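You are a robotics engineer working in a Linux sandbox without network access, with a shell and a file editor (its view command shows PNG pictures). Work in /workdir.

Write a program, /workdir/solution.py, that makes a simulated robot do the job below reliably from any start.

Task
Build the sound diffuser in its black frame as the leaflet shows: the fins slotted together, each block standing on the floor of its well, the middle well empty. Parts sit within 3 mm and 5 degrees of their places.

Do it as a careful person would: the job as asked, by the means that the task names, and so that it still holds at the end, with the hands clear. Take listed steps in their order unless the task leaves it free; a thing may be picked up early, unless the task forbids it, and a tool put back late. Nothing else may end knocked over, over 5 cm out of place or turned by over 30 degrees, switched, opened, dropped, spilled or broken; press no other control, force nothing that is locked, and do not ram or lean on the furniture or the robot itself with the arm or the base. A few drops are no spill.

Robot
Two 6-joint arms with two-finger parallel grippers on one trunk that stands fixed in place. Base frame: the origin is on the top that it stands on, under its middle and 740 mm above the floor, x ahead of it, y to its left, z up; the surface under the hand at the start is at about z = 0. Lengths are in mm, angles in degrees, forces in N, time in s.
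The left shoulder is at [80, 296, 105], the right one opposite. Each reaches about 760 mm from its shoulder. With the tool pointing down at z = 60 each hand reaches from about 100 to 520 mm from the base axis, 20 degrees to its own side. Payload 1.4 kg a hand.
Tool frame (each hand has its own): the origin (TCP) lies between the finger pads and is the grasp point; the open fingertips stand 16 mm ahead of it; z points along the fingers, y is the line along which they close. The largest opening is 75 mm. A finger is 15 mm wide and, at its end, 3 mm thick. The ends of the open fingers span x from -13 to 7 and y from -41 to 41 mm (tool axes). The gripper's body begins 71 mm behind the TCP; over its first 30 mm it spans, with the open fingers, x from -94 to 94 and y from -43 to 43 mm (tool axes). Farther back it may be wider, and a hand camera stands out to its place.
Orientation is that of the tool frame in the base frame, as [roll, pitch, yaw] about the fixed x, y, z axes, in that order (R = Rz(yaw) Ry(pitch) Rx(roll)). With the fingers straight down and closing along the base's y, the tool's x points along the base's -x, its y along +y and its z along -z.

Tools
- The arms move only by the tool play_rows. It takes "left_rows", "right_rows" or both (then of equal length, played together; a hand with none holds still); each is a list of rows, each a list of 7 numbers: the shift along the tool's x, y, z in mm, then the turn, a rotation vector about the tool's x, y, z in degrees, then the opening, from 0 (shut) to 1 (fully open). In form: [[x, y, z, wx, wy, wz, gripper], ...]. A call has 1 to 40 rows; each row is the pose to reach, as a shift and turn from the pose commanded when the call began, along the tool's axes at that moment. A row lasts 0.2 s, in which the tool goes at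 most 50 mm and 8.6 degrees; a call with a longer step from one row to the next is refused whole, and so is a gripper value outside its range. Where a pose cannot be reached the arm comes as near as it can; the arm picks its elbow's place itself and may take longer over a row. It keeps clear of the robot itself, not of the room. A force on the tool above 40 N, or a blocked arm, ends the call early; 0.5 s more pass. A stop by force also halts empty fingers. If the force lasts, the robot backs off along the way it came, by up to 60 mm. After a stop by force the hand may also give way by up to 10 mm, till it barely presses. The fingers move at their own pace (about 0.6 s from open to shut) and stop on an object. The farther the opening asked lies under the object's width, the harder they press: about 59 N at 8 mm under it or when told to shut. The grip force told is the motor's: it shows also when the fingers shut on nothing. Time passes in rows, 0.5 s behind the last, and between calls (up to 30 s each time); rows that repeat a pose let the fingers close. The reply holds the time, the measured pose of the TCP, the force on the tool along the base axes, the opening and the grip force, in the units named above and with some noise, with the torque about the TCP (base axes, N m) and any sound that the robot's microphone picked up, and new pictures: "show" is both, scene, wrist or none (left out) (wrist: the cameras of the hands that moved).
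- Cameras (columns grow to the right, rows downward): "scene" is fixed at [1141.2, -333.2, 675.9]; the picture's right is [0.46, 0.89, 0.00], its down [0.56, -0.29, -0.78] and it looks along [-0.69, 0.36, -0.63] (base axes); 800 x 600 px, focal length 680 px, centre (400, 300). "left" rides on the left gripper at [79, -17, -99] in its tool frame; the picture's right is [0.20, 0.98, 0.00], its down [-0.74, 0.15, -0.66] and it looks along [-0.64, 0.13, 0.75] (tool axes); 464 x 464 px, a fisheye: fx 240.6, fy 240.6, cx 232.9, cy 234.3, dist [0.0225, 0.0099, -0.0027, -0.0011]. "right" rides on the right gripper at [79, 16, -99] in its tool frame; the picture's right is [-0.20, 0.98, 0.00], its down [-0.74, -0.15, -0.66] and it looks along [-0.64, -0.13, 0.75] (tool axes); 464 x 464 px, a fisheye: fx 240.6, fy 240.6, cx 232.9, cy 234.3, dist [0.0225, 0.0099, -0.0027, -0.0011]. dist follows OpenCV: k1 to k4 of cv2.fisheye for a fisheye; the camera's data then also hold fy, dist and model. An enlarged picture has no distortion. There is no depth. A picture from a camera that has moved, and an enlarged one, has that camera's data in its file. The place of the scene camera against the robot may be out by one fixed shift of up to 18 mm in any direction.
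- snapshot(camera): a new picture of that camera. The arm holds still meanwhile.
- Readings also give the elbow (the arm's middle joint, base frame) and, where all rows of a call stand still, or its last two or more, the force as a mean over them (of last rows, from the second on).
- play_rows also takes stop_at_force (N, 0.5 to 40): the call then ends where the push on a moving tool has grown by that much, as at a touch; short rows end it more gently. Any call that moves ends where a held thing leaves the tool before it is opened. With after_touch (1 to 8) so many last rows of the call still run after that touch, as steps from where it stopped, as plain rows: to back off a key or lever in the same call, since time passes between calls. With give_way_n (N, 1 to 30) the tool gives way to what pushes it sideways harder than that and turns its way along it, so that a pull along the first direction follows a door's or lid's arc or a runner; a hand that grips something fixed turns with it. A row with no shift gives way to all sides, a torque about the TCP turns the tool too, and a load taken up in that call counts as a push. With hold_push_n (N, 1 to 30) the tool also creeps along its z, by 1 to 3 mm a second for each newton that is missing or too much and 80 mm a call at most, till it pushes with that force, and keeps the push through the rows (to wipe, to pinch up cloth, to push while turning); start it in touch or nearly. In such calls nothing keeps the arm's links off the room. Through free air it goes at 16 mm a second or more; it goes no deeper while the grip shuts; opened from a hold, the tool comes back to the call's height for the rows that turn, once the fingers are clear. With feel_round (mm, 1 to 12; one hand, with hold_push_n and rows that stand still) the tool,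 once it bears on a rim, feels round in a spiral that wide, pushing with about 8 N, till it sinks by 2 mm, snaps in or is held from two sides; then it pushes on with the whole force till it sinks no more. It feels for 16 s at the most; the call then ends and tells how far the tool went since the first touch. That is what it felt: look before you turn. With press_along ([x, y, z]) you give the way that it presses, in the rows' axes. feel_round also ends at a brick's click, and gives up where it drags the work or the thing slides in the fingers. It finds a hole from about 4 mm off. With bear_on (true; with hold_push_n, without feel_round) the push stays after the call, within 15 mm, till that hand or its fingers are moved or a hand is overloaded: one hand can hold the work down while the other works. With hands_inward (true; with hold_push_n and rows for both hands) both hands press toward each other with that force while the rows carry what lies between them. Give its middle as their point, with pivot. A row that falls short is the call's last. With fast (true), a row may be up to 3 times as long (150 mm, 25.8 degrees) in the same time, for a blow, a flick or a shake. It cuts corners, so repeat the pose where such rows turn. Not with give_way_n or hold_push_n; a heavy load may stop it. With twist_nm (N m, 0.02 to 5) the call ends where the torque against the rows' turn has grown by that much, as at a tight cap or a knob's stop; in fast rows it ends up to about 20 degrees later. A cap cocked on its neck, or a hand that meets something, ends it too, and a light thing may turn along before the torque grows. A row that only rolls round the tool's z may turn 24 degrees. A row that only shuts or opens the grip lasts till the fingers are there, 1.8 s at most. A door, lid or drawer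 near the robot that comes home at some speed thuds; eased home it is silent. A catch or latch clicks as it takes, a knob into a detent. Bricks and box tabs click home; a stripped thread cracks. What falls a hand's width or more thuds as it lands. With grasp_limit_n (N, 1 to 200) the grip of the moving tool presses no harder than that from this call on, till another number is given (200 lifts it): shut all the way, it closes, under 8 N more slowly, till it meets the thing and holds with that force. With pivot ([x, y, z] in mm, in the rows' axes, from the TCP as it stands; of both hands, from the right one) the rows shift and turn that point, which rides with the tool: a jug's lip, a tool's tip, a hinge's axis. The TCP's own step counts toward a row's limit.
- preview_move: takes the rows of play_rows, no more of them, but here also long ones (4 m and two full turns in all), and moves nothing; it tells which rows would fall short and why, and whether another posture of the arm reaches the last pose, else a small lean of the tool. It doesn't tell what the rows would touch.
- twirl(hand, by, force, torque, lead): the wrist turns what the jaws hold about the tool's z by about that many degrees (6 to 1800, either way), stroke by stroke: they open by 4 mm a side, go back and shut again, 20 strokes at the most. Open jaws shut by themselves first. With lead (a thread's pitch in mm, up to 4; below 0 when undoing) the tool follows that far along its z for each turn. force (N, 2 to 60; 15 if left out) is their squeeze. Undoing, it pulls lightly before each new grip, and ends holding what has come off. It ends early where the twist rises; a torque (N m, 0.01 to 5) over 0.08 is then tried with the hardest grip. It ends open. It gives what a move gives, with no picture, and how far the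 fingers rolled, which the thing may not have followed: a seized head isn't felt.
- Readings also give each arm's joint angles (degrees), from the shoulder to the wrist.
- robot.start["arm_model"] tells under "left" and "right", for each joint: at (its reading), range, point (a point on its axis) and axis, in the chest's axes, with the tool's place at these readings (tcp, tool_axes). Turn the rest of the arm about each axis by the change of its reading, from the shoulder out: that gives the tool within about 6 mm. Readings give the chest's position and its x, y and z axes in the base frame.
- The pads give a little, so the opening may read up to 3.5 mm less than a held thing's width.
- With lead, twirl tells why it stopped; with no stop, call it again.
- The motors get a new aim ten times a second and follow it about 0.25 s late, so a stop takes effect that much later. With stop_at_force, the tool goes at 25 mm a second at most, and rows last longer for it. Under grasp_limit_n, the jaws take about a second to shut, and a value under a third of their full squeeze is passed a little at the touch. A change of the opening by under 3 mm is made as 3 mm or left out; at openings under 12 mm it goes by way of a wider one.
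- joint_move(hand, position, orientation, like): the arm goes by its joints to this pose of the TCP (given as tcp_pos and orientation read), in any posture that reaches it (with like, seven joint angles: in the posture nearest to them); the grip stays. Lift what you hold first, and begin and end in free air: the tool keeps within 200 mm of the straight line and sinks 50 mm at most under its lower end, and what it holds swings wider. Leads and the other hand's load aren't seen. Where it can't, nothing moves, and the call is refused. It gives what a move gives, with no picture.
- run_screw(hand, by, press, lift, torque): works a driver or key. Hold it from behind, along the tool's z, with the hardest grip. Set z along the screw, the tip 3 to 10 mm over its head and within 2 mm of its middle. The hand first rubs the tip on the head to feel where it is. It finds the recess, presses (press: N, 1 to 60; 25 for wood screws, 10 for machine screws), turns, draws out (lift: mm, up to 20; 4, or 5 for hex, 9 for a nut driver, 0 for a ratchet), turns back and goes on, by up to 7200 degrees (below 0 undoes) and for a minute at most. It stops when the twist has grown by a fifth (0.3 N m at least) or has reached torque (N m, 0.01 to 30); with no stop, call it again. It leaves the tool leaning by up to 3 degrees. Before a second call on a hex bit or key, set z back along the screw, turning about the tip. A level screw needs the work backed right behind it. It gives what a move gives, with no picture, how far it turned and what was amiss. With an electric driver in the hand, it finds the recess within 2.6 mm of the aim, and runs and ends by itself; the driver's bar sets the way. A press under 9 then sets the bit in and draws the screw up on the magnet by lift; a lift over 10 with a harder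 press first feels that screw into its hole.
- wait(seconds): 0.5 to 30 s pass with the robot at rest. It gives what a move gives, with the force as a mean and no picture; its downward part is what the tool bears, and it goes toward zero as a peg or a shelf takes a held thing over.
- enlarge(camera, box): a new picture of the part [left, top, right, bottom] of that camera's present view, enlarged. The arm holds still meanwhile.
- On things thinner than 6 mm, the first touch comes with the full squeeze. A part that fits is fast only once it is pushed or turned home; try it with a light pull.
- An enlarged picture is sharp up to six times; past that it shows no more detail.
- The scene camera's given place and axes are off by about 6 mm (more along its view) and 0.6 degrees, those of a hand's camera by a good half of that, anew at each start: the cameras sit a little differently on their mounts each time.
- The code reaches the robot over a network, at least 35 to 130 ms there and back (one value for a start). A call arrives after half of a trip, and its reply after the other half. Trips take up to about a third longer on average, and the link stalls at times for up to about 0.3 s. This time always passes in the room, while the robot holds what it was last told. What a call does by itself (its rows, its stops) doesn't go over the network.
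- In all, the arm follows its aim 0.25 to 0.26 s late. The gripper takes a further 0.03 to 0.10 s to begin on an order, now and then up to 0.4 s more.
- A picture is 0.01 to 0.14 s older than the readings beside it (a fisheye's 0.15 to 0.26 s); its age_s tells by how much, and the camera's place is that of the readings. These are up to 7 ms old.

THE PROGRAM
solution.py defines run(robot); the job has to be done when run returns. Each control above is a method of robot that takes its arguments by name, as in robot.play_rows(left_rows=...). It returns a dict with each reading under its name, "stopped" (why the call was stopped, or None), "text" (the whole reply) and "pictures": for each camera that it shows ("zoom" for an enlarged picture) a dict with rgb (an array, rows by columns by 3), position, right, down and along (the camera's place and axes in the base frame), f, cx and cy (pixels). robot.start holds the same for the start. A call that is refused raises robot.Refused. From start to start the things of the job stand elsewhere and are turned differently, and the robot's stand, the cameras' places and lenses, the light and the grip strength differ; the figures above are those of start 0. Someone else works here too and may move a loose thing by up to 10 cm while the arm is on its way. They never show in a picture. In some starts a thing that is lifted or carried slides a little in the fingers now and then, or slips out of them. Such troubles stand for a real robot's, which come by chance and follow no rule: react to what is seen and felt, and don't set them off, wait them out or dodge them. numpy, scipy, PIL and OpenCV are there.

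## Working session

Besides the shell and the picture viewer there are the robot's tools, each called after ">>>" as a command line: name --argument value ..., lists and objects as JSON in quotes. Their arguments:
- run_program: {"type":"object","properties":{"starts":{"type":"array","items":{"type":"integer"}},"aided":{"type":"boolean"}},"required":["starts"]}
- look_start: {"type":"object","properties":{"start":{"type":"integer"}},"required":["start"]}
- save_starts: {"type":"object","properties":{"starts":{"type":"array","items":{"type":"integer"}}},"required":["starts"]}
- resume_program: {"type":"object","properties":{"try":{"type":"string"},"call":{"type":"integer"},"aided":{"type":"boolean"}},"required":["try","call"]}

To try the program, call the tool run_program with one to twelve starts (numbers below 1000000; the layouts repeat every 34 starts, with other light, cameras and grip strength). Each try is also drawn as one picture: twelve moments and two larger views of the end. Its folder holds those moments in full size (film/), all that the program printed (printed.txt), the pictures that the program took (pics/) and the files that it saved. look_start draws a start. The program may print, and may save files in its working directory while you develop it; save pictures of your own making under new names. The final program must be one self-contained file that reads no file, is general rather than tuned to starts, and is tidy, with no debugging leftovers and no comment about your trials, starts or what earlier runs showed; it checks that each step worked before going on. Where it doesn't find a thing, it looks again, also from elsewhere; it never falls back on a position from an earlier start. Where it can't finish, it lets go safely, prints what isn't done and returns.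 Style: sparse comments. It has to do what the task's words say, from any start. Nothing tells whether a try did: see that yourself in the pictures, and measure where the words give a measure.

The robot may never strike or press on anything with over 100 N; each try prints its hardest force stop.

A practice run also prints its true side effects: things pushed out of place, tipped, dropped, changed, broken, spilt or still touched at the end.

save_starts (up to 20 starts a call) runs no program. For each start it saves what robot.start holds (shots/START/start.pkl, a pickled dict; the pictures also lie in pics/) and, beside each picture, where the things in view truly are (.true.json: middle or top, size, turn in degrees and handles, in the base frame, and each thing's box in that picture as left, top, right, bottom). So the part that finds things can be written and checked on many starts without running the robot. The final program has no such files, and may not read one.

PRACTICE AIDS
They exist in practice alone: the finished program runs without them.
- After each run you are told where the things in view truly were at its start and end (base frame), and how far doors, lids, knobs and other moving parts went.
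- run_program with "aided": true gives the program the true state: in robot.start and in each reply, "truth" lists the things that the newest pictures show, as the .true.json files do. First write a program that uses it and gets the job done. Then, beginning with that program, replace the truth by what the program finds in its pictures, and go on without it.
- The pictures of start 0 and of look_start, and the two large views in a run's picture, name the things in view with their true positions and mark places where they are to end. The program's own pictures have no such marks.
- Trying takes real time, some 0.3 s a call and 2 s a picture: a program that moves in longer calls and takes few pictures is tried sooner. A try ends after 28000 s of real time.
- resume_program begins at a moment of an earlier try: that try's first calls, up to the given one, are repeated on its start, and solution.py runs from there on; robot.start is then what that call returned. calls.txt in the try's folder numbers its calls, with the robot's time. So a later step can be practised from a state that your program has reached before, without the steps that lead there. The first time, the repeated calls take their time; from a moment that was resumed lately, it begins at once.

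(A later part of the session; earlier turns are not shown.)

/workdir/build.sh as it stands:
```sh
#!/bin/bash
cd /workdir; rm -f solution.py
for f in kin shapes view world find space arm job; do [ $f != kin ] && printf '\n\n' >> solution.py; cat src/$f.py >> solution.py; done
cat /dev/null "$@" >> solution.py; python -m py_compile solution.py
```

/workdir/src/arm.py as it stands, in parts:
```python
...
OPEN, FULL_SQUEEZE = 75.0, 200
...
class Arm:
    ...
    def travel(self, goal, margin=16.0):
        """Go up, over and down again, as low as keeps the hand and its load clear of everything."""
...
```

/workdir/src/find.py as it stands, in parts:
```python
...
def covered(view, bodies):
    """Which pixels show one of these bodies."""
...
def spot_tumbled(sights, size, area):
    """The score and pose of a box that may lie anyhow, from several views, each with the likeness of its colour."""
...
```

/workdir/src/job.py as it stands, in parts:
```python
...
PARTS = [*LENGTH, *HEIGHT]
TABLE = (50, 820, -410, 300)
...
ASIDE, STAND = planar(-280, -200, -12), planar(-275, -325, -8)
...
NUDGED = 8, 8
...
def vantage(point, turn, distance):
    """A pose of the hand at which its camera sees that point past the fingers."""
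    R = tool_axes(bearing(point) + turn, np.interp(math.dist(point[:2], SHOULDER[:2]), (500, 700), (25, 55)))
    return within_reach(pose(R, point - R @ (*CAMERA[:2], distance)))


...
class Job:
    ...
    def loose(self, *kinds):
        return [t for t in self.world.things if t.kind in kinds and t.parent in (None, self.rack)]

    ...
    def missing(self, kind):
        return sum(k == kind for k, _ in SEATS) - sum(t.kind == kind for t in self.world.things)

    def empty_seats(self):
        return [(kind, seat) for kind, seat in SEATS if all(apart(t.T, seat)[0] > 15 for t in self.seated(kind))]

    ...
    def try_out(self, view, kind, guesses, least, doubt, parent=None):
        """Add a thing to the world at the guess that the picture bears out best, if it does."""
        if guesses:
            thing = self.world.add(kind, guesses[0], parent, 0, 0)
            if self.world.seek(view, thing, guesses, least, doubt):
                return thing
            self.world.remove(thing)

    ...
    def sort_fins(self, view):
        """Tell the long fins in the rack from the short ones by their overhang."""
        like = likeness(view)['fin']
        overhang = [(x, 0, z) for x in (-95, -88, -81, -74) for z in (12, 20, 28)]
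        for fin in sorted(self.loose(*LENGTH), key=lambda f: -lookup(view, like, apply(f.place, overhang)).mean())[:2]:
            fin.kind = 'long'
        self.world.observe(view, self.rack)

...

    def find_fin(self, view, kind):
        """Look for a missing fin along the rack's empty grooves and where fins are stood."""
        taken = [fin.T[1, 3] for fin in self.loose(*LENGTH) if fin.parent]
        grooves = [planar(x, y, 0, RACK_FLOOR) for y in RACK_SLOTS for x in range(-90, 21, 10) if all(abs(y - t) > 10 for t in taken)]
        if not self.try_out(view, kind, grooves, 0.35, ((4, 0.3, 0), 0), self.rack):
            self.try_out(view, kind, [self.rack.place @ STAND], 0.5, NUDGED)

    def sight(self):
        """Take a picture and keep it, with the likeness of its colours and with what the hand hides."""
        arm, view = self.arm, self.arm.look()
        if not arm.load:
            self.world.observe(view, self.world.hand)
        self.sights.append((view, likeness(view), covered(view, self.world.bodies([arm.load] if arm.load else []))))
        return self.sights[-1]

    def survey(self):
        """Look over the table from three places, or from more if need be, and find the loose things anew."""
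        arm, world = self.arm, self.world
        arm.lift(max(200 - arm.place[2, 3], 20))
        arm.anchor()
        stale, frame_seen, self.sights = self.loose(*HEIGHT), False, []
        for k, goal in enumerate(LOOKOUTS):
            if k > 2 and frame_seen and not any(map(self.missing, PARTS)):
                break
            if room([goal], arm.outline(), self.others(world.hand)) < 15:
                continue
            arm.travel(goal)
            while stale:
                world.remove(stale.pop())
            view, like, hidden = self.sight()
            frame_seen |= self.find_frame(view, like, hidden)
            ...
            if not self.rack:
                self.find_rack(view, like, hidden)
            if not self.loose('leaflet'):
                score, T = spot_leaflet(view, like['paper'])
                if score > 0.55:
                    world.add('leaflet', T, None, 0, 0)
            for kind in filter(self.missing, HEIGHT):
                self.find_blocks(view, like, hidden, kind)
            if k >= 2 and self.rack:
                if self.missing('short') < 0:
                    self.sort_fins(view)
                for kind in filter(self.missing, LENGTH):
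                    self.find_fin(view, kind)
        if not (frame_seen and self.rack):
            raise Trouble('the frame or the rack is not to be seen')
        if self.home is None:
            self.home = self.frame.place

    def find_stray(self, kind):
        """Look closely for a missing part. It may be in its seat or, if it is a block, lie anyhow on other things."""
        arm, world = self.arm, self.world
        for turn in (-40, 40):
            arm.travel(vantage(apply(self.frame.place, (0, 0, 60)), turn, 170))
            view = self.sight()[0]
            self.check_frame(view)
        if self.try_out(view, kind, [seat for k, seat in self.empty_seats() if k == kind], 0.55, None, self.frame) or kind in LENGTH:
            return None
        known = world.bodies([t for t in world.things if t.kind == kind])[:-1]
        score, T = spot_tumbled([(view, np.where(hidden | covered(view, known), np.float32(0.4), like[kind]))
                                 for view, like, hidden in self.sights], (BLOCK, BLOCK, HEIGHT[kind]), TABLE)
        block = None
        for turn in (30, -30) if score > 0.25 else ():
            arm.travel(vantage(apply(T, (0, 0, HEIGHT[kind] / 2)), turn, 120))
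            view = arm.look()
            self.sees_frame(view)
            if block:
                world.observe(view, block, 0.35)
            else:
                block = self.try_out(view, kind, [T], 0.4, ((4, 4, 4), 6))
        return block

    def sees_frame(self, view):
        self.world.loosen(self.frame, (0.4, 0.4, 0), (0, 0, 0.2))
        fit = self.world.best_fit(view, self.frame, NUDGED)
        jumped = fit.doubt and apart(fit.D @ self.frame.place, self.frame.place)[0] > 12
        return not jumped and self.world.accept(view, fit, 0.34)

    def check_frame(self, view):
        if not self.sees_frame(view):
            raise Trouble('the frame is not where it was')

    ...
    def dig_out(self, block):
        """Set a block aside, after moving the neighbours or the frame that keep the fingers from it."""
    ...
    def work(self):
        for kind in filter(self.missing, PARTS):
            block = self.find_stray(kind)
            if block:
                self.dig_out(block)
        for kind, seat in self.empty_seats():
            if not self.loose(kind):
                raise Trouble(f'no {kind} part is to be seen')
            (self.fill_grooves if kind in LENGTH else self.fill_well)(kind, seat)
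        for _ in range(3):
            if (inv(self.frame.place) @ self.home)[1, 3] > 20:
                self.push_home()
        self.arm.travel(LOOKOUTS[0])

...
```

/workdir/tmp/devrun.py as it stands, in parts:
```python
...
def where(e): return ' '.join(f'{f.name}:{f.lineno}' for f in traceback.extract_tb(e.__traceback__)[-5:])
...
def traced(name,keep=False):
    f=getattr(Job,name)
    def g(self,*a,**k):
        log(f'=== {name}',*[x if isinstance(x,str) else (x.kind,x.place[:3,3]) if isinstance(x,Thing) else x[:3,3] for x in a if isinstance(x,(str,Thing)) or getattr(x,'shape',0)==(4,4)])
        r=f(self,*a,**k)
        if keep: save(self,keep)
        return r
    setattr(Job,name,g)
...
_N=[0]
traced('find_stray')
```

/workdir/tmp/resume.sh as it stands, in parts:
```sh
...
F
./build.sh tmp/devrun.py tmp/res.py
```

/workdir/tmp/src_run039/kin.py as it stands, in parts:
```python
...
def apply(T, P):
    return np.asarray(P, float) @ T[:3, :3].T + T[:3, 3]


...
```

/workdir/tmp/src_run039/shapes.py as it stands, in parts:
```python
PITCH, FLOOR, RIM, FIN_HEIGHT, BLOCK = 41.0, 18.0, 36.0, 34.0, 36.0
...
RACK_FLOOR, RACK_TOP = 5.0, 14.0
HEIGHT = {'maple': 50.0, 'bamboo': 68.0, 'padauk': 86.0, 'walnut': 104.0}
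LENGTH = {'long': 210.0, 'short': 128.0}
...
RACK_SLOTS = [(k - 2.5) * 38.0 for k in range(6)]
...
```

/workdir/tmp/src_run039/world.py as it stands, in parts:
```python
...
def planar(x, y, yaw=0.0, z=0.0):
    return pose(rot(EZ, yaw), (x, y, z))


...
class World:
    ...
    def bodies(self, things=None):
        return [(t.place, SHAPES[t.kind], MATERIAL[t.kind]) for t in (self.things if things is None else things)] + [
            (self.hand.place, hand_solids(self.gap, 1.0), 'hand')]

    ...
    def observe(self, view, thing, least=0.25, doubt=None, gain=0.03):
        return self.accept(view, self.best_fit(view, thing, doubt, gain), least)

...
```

```bash
cd /workdir && python - <<'E'
import re
s=open('src/job.py').read()
old=s[s.index("    def find_fin(self, view, kind):"):s.index("    def sight(self):")]
s=s.replace(old,"")
s=s.replace("""            if k >= 2 and self.rack:
                if self.missing('short') < 0:
                    self.sort_fins(view)
                for kind in filter(self.missing, LENGTH):
                    self.find_fin(view, kind)
""","""            if k >= 2 and self.missing('short') < 0:
                self.sort_fins(view)
""")
s=s.replace("if k > 2 and frame_seen and not any(map(self.missing, PARTS)):","if k > 2 and frame_seen and self.rack and self.missing('short') >= 0 and not any(map(self.missing, HEIGHT)):")
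old=s[s.index("    def find_stray(self, kind):"):s.index("    def sees_frame(self, view):")]
new='''    def look_at(self, point, turn, distance):
        self.arm.opening = OPEN
        self.arm.travel(vantage(point, turn, distance))
        return self.sight()[0]

    def find_seated(self, kind):
        """Look whether a missing part stands in its seat."""
        for turn in (-40, 40):
            view = self.look_at(apply(self.frame.place, (0, 0, 60)), turn, 170)
            self.check_frame(view)
        return self.try_out(view, kind, [seat for k, seat in self.empty_seats() if k == kind], 0.55, None, self.frame)

    def find_fin(self, kind):
        """Look closely for a missing fin along the rack's empty grooves and where fins are stood."""
        view = self.look_at(apply(self.rack.place, (-70, 0, 20)), 10, 90)
        self.world.observe(view, self.rack)
        taken = [fin.T[1, 3] for fin in self.loose(*LENGTH) if fin.parent]
        grooves = [planar(x, y, 0, RACK_FLOOR) for y in RACK_SLOTS for x in range(-90, 21, 10) if all(abs(y - t) > 10 for t in taken)]
        if not self.try_out(view, kind, grooves, 0.38, ((4, 0.3, 0), 0), self.rack):
            stand = self.rack.place @ STAND
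            self.try_out(self.look_at(stand[:3, 3], 30, 150), kind, [stand], 0.5, NUDGED)

    def find_tumbled(self, kind):
        """Look closely for a missing block that lies anyhow on other things."""
        world = self.world
        known = world.bodies([t for t in world.things if t.kind == kind])[:-1]
        score, T = spot_tumbled([(view, np.where(hidden | covered(view, known), np.float32(0.4), like[kind]))
                                 for view, like, hidden in self.sights], (BLOCK, BLOCK, HEIGHT[kind]), TABLE)
        block = None
        for turn in (30, -30) if score > 0.25 else ():
            view = self.look_at(apply(T, (0, 0, HEIGHT[kind] / 2)), turn, 120)
            self.sees_frame(view)
            if block:
                world.observe(view, block, 0.35)
            else:
                block = self.try_out(view, kind, [T], 0.4, ((4, 4, 4), 6))
        return block

'''
s=s.replace(old,new)
old=s[s.index("        for kind in filter(self.missing, PARTS):\n            block = self.find_stray"):s.index("        for kind, seat in self.empty_seats():\n            if not self.loose(kind)")]
new='''        for kind in filter(self.missing, PARTS):
            if self.find_seated(kind):
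                continue
            if kind in LENGTH:
                self.find_fin(kind)
            elif block := self.find_tumbled(kind):
                self.dig_out(block)
'''
s=s.replace(old,new)
open('src/job.py','w').write(s)
d=open('tmp/devrun.py').read()
d=d.replace("traced('find_stray')","traced('find_seated');traced('find_fin');traced('find_tumbled')")
open('tmp/devrun.py','w').write(d)
E
cat tmp/mock.py tmp/smoke.py tmp/t73.py; cat src/view.py
```

```text
"""dry run of the planning from a surveyed state: no pictures, ideal arm.  mock.py state.pkl ..."""
exec(open('/workdir/tmp/dev.py').read())
import traceback,time
class Fake:
    Refused=RuntimeError
    def __init__(s,job): s.job=job;s.T=chain(job.arm.aim)[0];s.gap=job.world.gap;s.n=0;s.t=0;s.least=99
    def reply(s):
        s.n+=1;s.t+=.7
        return dict(right_tcp_pos=s.T[:3,3],right_orientation=Rotation.from_matrix(s.T[:3,:3]).as_euler('xyz',degrees=True),right_finger_gap=s.gap,stopped=None,text='',right_gripper_force=55,right_ft_force=[0,0,0])
    def joint_move(s,**k): return s.reply()
    def play_rows(s,right_rows,**k):
        w=right_rows[-1];s.T=s.T@pose(Rotation.from_rotvec(np.radians(w[3:6])).as_matrix(),w[:3]);s.t+=.2*len(right_rows)
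        if w[6]>0: s.gap=w[6]*75
        elif s.gap>1 and s.was>0:
            p=apply(s.job.arm.place,(0,0,10));t=min(s.job.world.things,key=lambda t:room([pose(None,p)],np.zeros((1,4)),[t],False))
            s.gap=3 if t.kind in LENGTH else 11.8 if t.kind=='frame' else 35
        s.was=w[6];return s.reply()
    was=1
World.observe=World.seek=lambda *a,**k:True
Arm.look=lambda s:None;Job.sees_frame=lambda *a:True
def dry(path,verbose=False):
    job=state(path);job.arm.robot=r=Fake(job);job.arm.lead*=0;job.arm.aim=job.world.q.copy();r.T=chain(job.arm.aim)[0];t=time.process_time()
    try:
        job.work();print(path,'ok',r.n,round(r.t),'cpu',round(time.process_time()-t),np.round(apart(job.frame.place,job.home)))
    except Exception as e: print(path,len(job.empty_seats()),repr(e),' '.join(f'{f.name}:{f.lineno}' for f in traceback.extract_tb(e.__traceback__)[-4:]))
    return job
if __name__=='__main__':
    for p in sys.argv[1:]: dry(p[5:] if p.startswith('runs/') else p)
"""replay the first recorded replies through solution.py to catch name errors"""
import sys,os,pickle,cv2
os.makedirs('/tmp/smoke',exist_ok=True);os.chdir('/tmp/smoke')
R=[]
with open('/workdir/runs/027_start7/replies.pkl','rb') as f:
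    while True:
        try: n,name,k,r=pickle.load(f)
        except EOFError: break
        for p in r['pictures'].values(): p['rgb']=cv2.imdecode(p['rgb'],1)
        R.append(r)
class Robot:
    Refused=type('Refused',(Exception,),{});start=R[0];i=0
    def __getattr__(s,name):
        def call(**k):
            s.i+=1
            if s.i>=len(R): print('smoke ok');sys.exit()
            return R[s.i]
        return call
g={};exec(compile(open('/workdir/solution.py').read(),'solution.py','exec'),g);g['run'](Robot())
exec(open('/workdir/tmp/dev.py').read())
def sights_of(run,st,calls):
    job=state(f'{run}/state{st:03d}.pkl');w=job.world;job.sights=[]
    for n,name,k,r in replies(run):
        if 'right_tcp_pos' in r and calls[0]-1<=n<=calls[-1]:
            w.follow(read_pose(r));w.gap=r['right_finger_gap']
            if n in calls:
                v=w.view(r['pictures']['right']);job.sees_frame(v);w.observe(v,job.rack,.3)
                job.sights.append((v,likeness(v),covered(v,w.bodies([]))))
    return job
def tones(rgb):
    """Log brightness, warmth and greenness; a colour cast only shifts them."""
    r, g, b = np.moveaxis(np.log(np.asarray(rgb, np.float32) + 8), -1, 0)
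    return np.stack([(r + g + b) / 3, r - b, g - (r + b) / 2], -1)


TONES = np.array(list(TONE.values()) + [TONE['black']])


class View:
    """A picture with its lens and its camera pose T."""

    def __init__(self, pic):
        self.rgb = cv2.GaussianBlur(np.asarray(pic['rgb'], np.float32), (0, 0), 0.7)
        u, _, vt = np.linalg.svd(np.stack([pic['right'], pic['down'], pic['along']], 1))
        self.T = pose(u @ vt, pic['position'])
        self.f, self.centre = float(pic['f']), np.array([pic['cx'], pic['cy']]) - 0.5
        self.dist = pic.get('dist')
        self.size = np.array(self.rgb.shape[1::-1])

    def bent(self, angle):
        return angle * (1 + sum(k * angle ** (2 * i + 2) for i, k in enumerate(self.dist)))

    def project(self, P):
        C = apply(inv(self.T), P)
        if self.dist is None:
            return self.centre + self.f * C[..., :2] / np.maximum(C[..., 2:], 1e-3)
        r = np.hypot(C[..., 0], C[..., 1]) + 1e-9
        angle = np.minimum(np.arctan2(r, C[..., 2]), 1.5)
        return self.centre + self.f * C[..., :2] * (self.bent(angle) / r)[..., None]

    def rays(self, uv):
        xy = (np.asarray(uv, float) - self.centre) / self.f
        r = np.linalg.norm(xy, axis=-1, keepdims=True) + 1e-9
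        angle = np.arctan(r)
        if self.dist is not None:
            angle = r
            for _ in range(5):
                angle = angle * r / self.bent(angle)
        return np.concatenate([xy / r * np.sin(angle), np.cos(angle)], -1) @ self.T[:3, :3].T

    def shows(self, uv, border=3):
        ok = ((uv > border) & (uv < self.size - 1 - border)).all(-1)
        if self.dist is not None:
            ok &= np.linalg.norm(uv - self.centre, axis=-1) < 1.1 * self.f - border
        return ok

    def sample(self, uv):
        return cv2.remap(self.rgb, np.float32(uv[..., 0]), np.float32(uv[..., 1]), cv2.INTER_LINEAR,
                         borderMode=cv2.BORDER_REPLICATE)


def cast(origin, dirs, bodies):
    """For each ray: the index of the body and solid that it meets first, the distance and the face's plane."""
    best = np.full(len(dirs), 1e5)
    hit = np.full((len(dirs), 2), -1)
    plane = np.tile([0.0, 0, 1, 0], (len(dirs), 1))
    for b, (T, solids, _) in enumerate(bodies):
        o, local = apply(inv(T), origin), dirs @ T[:3, :3]
        for s, solid in enumerate(solids):
            to = solid.corners - o
            to /= np.linalg.norm(to, axis=1, keepdims=True)
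            mid = to.mean(0)
            idx = np.nonzero(local @ mid >= (to @ mid).min() - 1e-9 if (to @ mid).min() > 0 else best > 0)[0]
            if not len(idx):
                continue
            slope = local[idx] @ solid.n.T + 1e-12
            t = (solid.d - solid.n @ o) / slope
            enter = np.where(slope < 0, t, -1e9)
            face, near = enter.argmax(1), enter.max(1)
            ok = (near < np.where(slope > 0, t, 1e9).min(1)) & (near > 0) & (near < best[idx])
            idx, face = idx[ok], face[ok]
            best[idx], hit[idx] = near[ok], (b, s)
            n = solid.n[face] @ T[:3, :3].T
            plane[idx] = np.column_stack([n, solid.d[face] + n @ T[:3, 3]])
    return hit, best, plane


class Edges:
    """Points on the visible edges of some bodies, and how much the picture looks like an edge beside each."""

    def __init__(self, view, bodies, wanted, reach, spacing=4.0):
        P, along, owner = [], [], []
        for b in wanted:
            T, solids, _ = bodies[b]
            E = apply(T, np.concatenate([s.edges for s in solids]))
            which = np.concatenate([[i] * len(s.edges) for i, s in enumerate(solids)])
            d = E[:, 1] - E[:, 0]
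            px = np.linalg.norm(np.diff(view.project(E), axis=1)[:, 0], axis=1)
            count = np.minimum(px / spacing, np.linalg.norm(d, axis=1) / 1.5).astype(int)
            k = np.repeat(np.arange(len(E)), count)
            at = (np.arange(len(k)) - np.repeat(np.cumsum(count) - count, count) + 0.5) / count[k]
            P.append(E[k, 0] + d[k] * at[:, None])
            along.append(d[k] / np.linalg.norm(d[k], axis=1, keepdims=True))
            owner.append(np.column_stack([np.full(len(k), b), which[k]]))
        P, along, owner = map(np.concatenate, (P, along, owner))
        uv = view.project(P)
        keep = view.shows(uv, 5)
        P, along, owner, uv = P[keep], along[keep], owner[keep], uv[keep]
        t = view.project(P + 0.1 * along) - uv
        t /= np.linalg.norm(t, axis=1, keepdims=True) + 1e-12
        n = np.column_stack([-t[:, 1], t[:, 0]])
        material = np.array([MATERIALS.index(m) for _, _, m in bodies] + [0])
        (h0, _, f0), (h1, _, f1) = (cast(view.T[:3, 3], view.rays(uv + s * n), bodies) for s in (-1.6, 1.6))
        m0, m1 = material[h0[:, 0]], material[h1[:, 0]]
        own = [(h == owner).all(1) & (np.abs((f[:, :3] * P).sum(1) - f[:, 3]) < 0.01) for h, f in ((h0, f0), (h1, f1))]
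        alike = (m0 == m1) & ((f0[:, :3] * f1[:, :3]).sum(1) > 0.9)
        keep = (own[0] | own[1]) & ~alike & (np.maximum(m0, m1) < MATERIALS.index('hand'))
        self.P, self.body, self.uv, self.n = P[keep], owner[keep, 0], uv[keep], n[keep]
        self.outline = (m0 != m1)[keep]
        self.reach = reach
        self.slope = np.stack([((view.project(self.P + 0.05 * e) - self.uv) * self.n).sum(1) / 0.05 for e in np.eye(3)], 1)
        self.score = self.offset = np.zeros((0, 2 * reach + 1))
        if keep.any():
            self.measure(view, t[keep], (TONES[m1] - TONES[m0])[keep])

    def measure(self, view, t, step):
        s = np.arange(-self.reach - 3, self.reach + 4)
        line = self.uv[:, None] + s[:, None] * self.n[:, None]
        rgb = np.mean([view.sample(line + k * t[:, None]) for k in (-2, -1, 0, 1, 2)], 0)
        rise = np.linalg.norm(rgb[:, 2:] - rgb[:, :-2], axis=2)
        a, b, c = rise[:, 1:-3], rise[:, 2:-2], rise[:, 3:-1]
        peak = (b > a) & (b >= c) & view.shows(line[:, 3:-3])
        self.offset = s[3:-3] + np.where(peak, 0.5 * (a - c) / np.minimum(a - 2 * b + c, -1e-6), 0)
        tone = tones(rgb)
        change = (tone[:, 5:-1] - tone[:, 1:-5]) * (0.45, 1, 1.5)
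        want = step * (0.45, 1, 1.5)
        match = (change * want[:, None]).sum(2) / ((want ** 2).sum(1)[:, None] + 1e-6)
        contrast = b / (rgb[:, 3:-3].mean(2) + 25)
        self.score = peak * np.where(self.outline[:, None], np.clip(match * 1.5, 0, 1) * contrast / (contrast + 0.05),
                                     0.6 * contrast ** 2 / (contrast ** 2 + 0.12 ** 2))

    def nearest(self, expect, width):
        """The best edge near the expected offsets: its offset and its weight."""
        w = self.score * np.exp(-0.5 * ((self.offset - expect[:, None]) / np.reshape(width, (-1, 1))) ** 2)
        k = w.argmax(1)
        rows = np.arange(len(k))
        return self.offset[rows, k], w[rows, k]

    def shifts(self):
        """Pixels across each edge for a twist (mm, radians about the base origin) of its body."""
        return np.column_stack([self.slope, np.cross(self.P, self.slope)])


def twist(d):
    return pose(Rotation.from_rotvec(d[3:]).as_matrix(), d[:3])


def about(p):
    """Maps a twist about the point p to the same twist about the base origin."""
    A = np.eye(6)
    A[:3, 3:] = np.cross(p, np.eye(3)).T
    return A


def spread(T, mm, degrees):
    """Covariance of a twist about the base origin, from sigmas along the axes of the pose T."""
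    A = about(T[:3, 3]) @ np.kron(np.eye(2), T[:3, :3])
    return A @ np.diag(np.r_[np.ones(3) * mm, np.ones(3) * np.radians(degrees)] ** 2 + 1e-12) @ A.T


def search(edges, J, start, root, rng):
    """Best parameters for edges that lie J.z off, by a population that narrows down on the picture's edges."""
    reach = edges.reach
    pick = rng.permutation(len(J))[:350]
    J, score = J[pick], np.pad(edges.score[pick], ((0, 0), (1, 1)))
    rows = np.arange(len(J))[:, None]
    Z = start + rng.standard_normal((1500, J.shape[1])) @ root.T
    width = max(reach / 8, 1.5)
    while True:
        table = np.zeros_like(score)
        for k in range(-int(2 * width), int(2 * width) + 1):
            table = np.maximum(table, np.roll(score, k, 1) * math.exp(-0.5 * (k / width) ** 2))
        table[:, [0, -1]] = 0
        for _ in range(2):
            at = np.clip(np.rint(J @ Z.T).astype(int) + reach + 1, 0, 2 * reach + 2)
            value = table[rows, at].mean(0) - 0.002 * (Z ** 2).sum(1)
            Z = Z[np.argsort(-value)[:60]]
            step = np.linalg.cholesky(np.linalg.inv(J.T @ J / len(J) / (0.7 * width) ** 2 + 4 * np.linalg.inv(root @ root.T)))
            Z = np.vstack([Z, np.repeat(Z, 14, 0) + rng.standard_normal((840, J.shape[1])) @ step.T])
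        if width <= 1.5:
            return Z[:60]
        width = max(width / 1.6, 1.5)


def settle(edges, J, z, base, widths):
    """Weighted least squares on the nearest edges; z is whitened, so its prior is the unit ball."""
    for width in widths:
        offset, w = edges.nearest(J @ (z - base), width)
        w = w * min(1.0, 120 / (w.sum() + 1e-9)) / (0.8 * width) ** 2
        info = (J.T * w) @ J
        z = np.linalg.solve(info + np.eye(len(z)), (J.T * w) @ (offset + J @ base))
    return z, info, edges.nearest(J @ (z - base), 1.2)[1]


class Fit:
    """The rigid move D of the wanted bodies that lays their edges on those of the picture."""

    def __init__(self, view, bodies, wanted, cov):
        rng = np.random.default_rng(0)
        pivot = np.mean([bodies[b][0][:3, 3] for b in wanted], 0)
        back = np.linalg.inv(about(pivot))
        L = np.linalg.cholesky(back @ cov @ back.T + 1e-10 * np.eye(6))
        z, root = np.zeros(6), 1.4 * np.eye(6)
        self.D, self.quality, self.count = np.eye(4), 0.0, 0
        edges = Edges(view, bodies, wanted, 1)
        for turn in range(4):
            if len(edges.P) < 8:
                return
            J = edges.shifts() @ about(pivot) @ L
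            reach = int(np.clip(2.6 * np.percentile(np.linalg.norm(J @ root, axis=1), 75), 4, 70))
            moved = [(self.D @ T if b in wanted else T, s, m) for b, (T, s, m) in enumerate(bodies)]
            edges = Edges(view, moved, wanted, reach)
            if len(edges.P) < 8:
                return
            J, base = edges.shifts() @ about(pivot) @ L, z
            starts = [z]
            if reach > 5:
                starts += list(base + search(edges, J, np.zeros(6), root, rng)[:48:6])
            tries = [settle(edges, J, s, base, (2.5, 1.8, 1.2, 1.0)) for s in starts]
            z, info, w = max(tries, key=lambda t: t[2].mean() - 0.002 * t[0] @ t[0])
            self.D = pose(None, pivot) @ twist(L @ z) @ pose(None, -pivot)
            moved_px = np.abs(J @ (z - base)).mean()
            root = np.linalg.cholesky(np.linalg.inv(J.T @ J / len(J) / (0.5 + 0.08 * moved_px) ** 2 + np.eye(6)))
            if moved_px < 1.0 and reach < 12:
                break
        self.quality, self.count = float(w.mean()) * (len(w) >= 12), len(w)
        W = np.linalg.inv(about(pivot) @ L)
        self.info, self.pull = W.T @ info @ W, W.T @ z
```

```bash
cd /workdir && ./build.sh tmp/devrun.py && python tmp/smoke.py | tail -3 && python tmp/mock.py 038_start121/state009.pkl; python --version; cat tmp/ends.py tmp/ctx.sh
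```

```text
smoke ok
038_start121/state009.pkl ok 253 638 cpu 14 [ 1. 13.]
Python 3.13.15
"""ends.py RUN: crops of the last film frame of each start -> tmp/a.jpg"""
import sys,glob,cv2,numpy as np
ims=[]
for d in sorted(glob.glob(f'/workdir/runs/{sys.argv[1]}_start*')):
    im=cv2.imread(sorted(glob.glob(d+'/film/*.png'))[-1])
    c=cv2.resize((255*(im[140:300,245:425]/255.)**.65).astype(np.uint8),None,fx=2,fy=2,interpolation=cv2.INTER_CUBIC)
    cv2.putText(c,d.split('start')[-1],(5,20),0,.6,(0,255,255),2);ims.append(c)
while len(ims)%4: ims.append(0*ims[0])
cv2.imwrite('/workdir/tmp/a.jpg',np.vstack([np.hstack(ims[i:i+4]) for i in range(0,len(ims),4)]))
#!/bin/bash
# ctx.sh run [n]: n log lines before each trouble
grep -v "^ *File\|^    [a-z~^]\|^  *[~^]\|^$\|^Trace\|^During" /workdir/runs/$1/log.txt | grep -B${2:-8} "!!!" | cut -c1-170 | sed 's/  */ /g'
```

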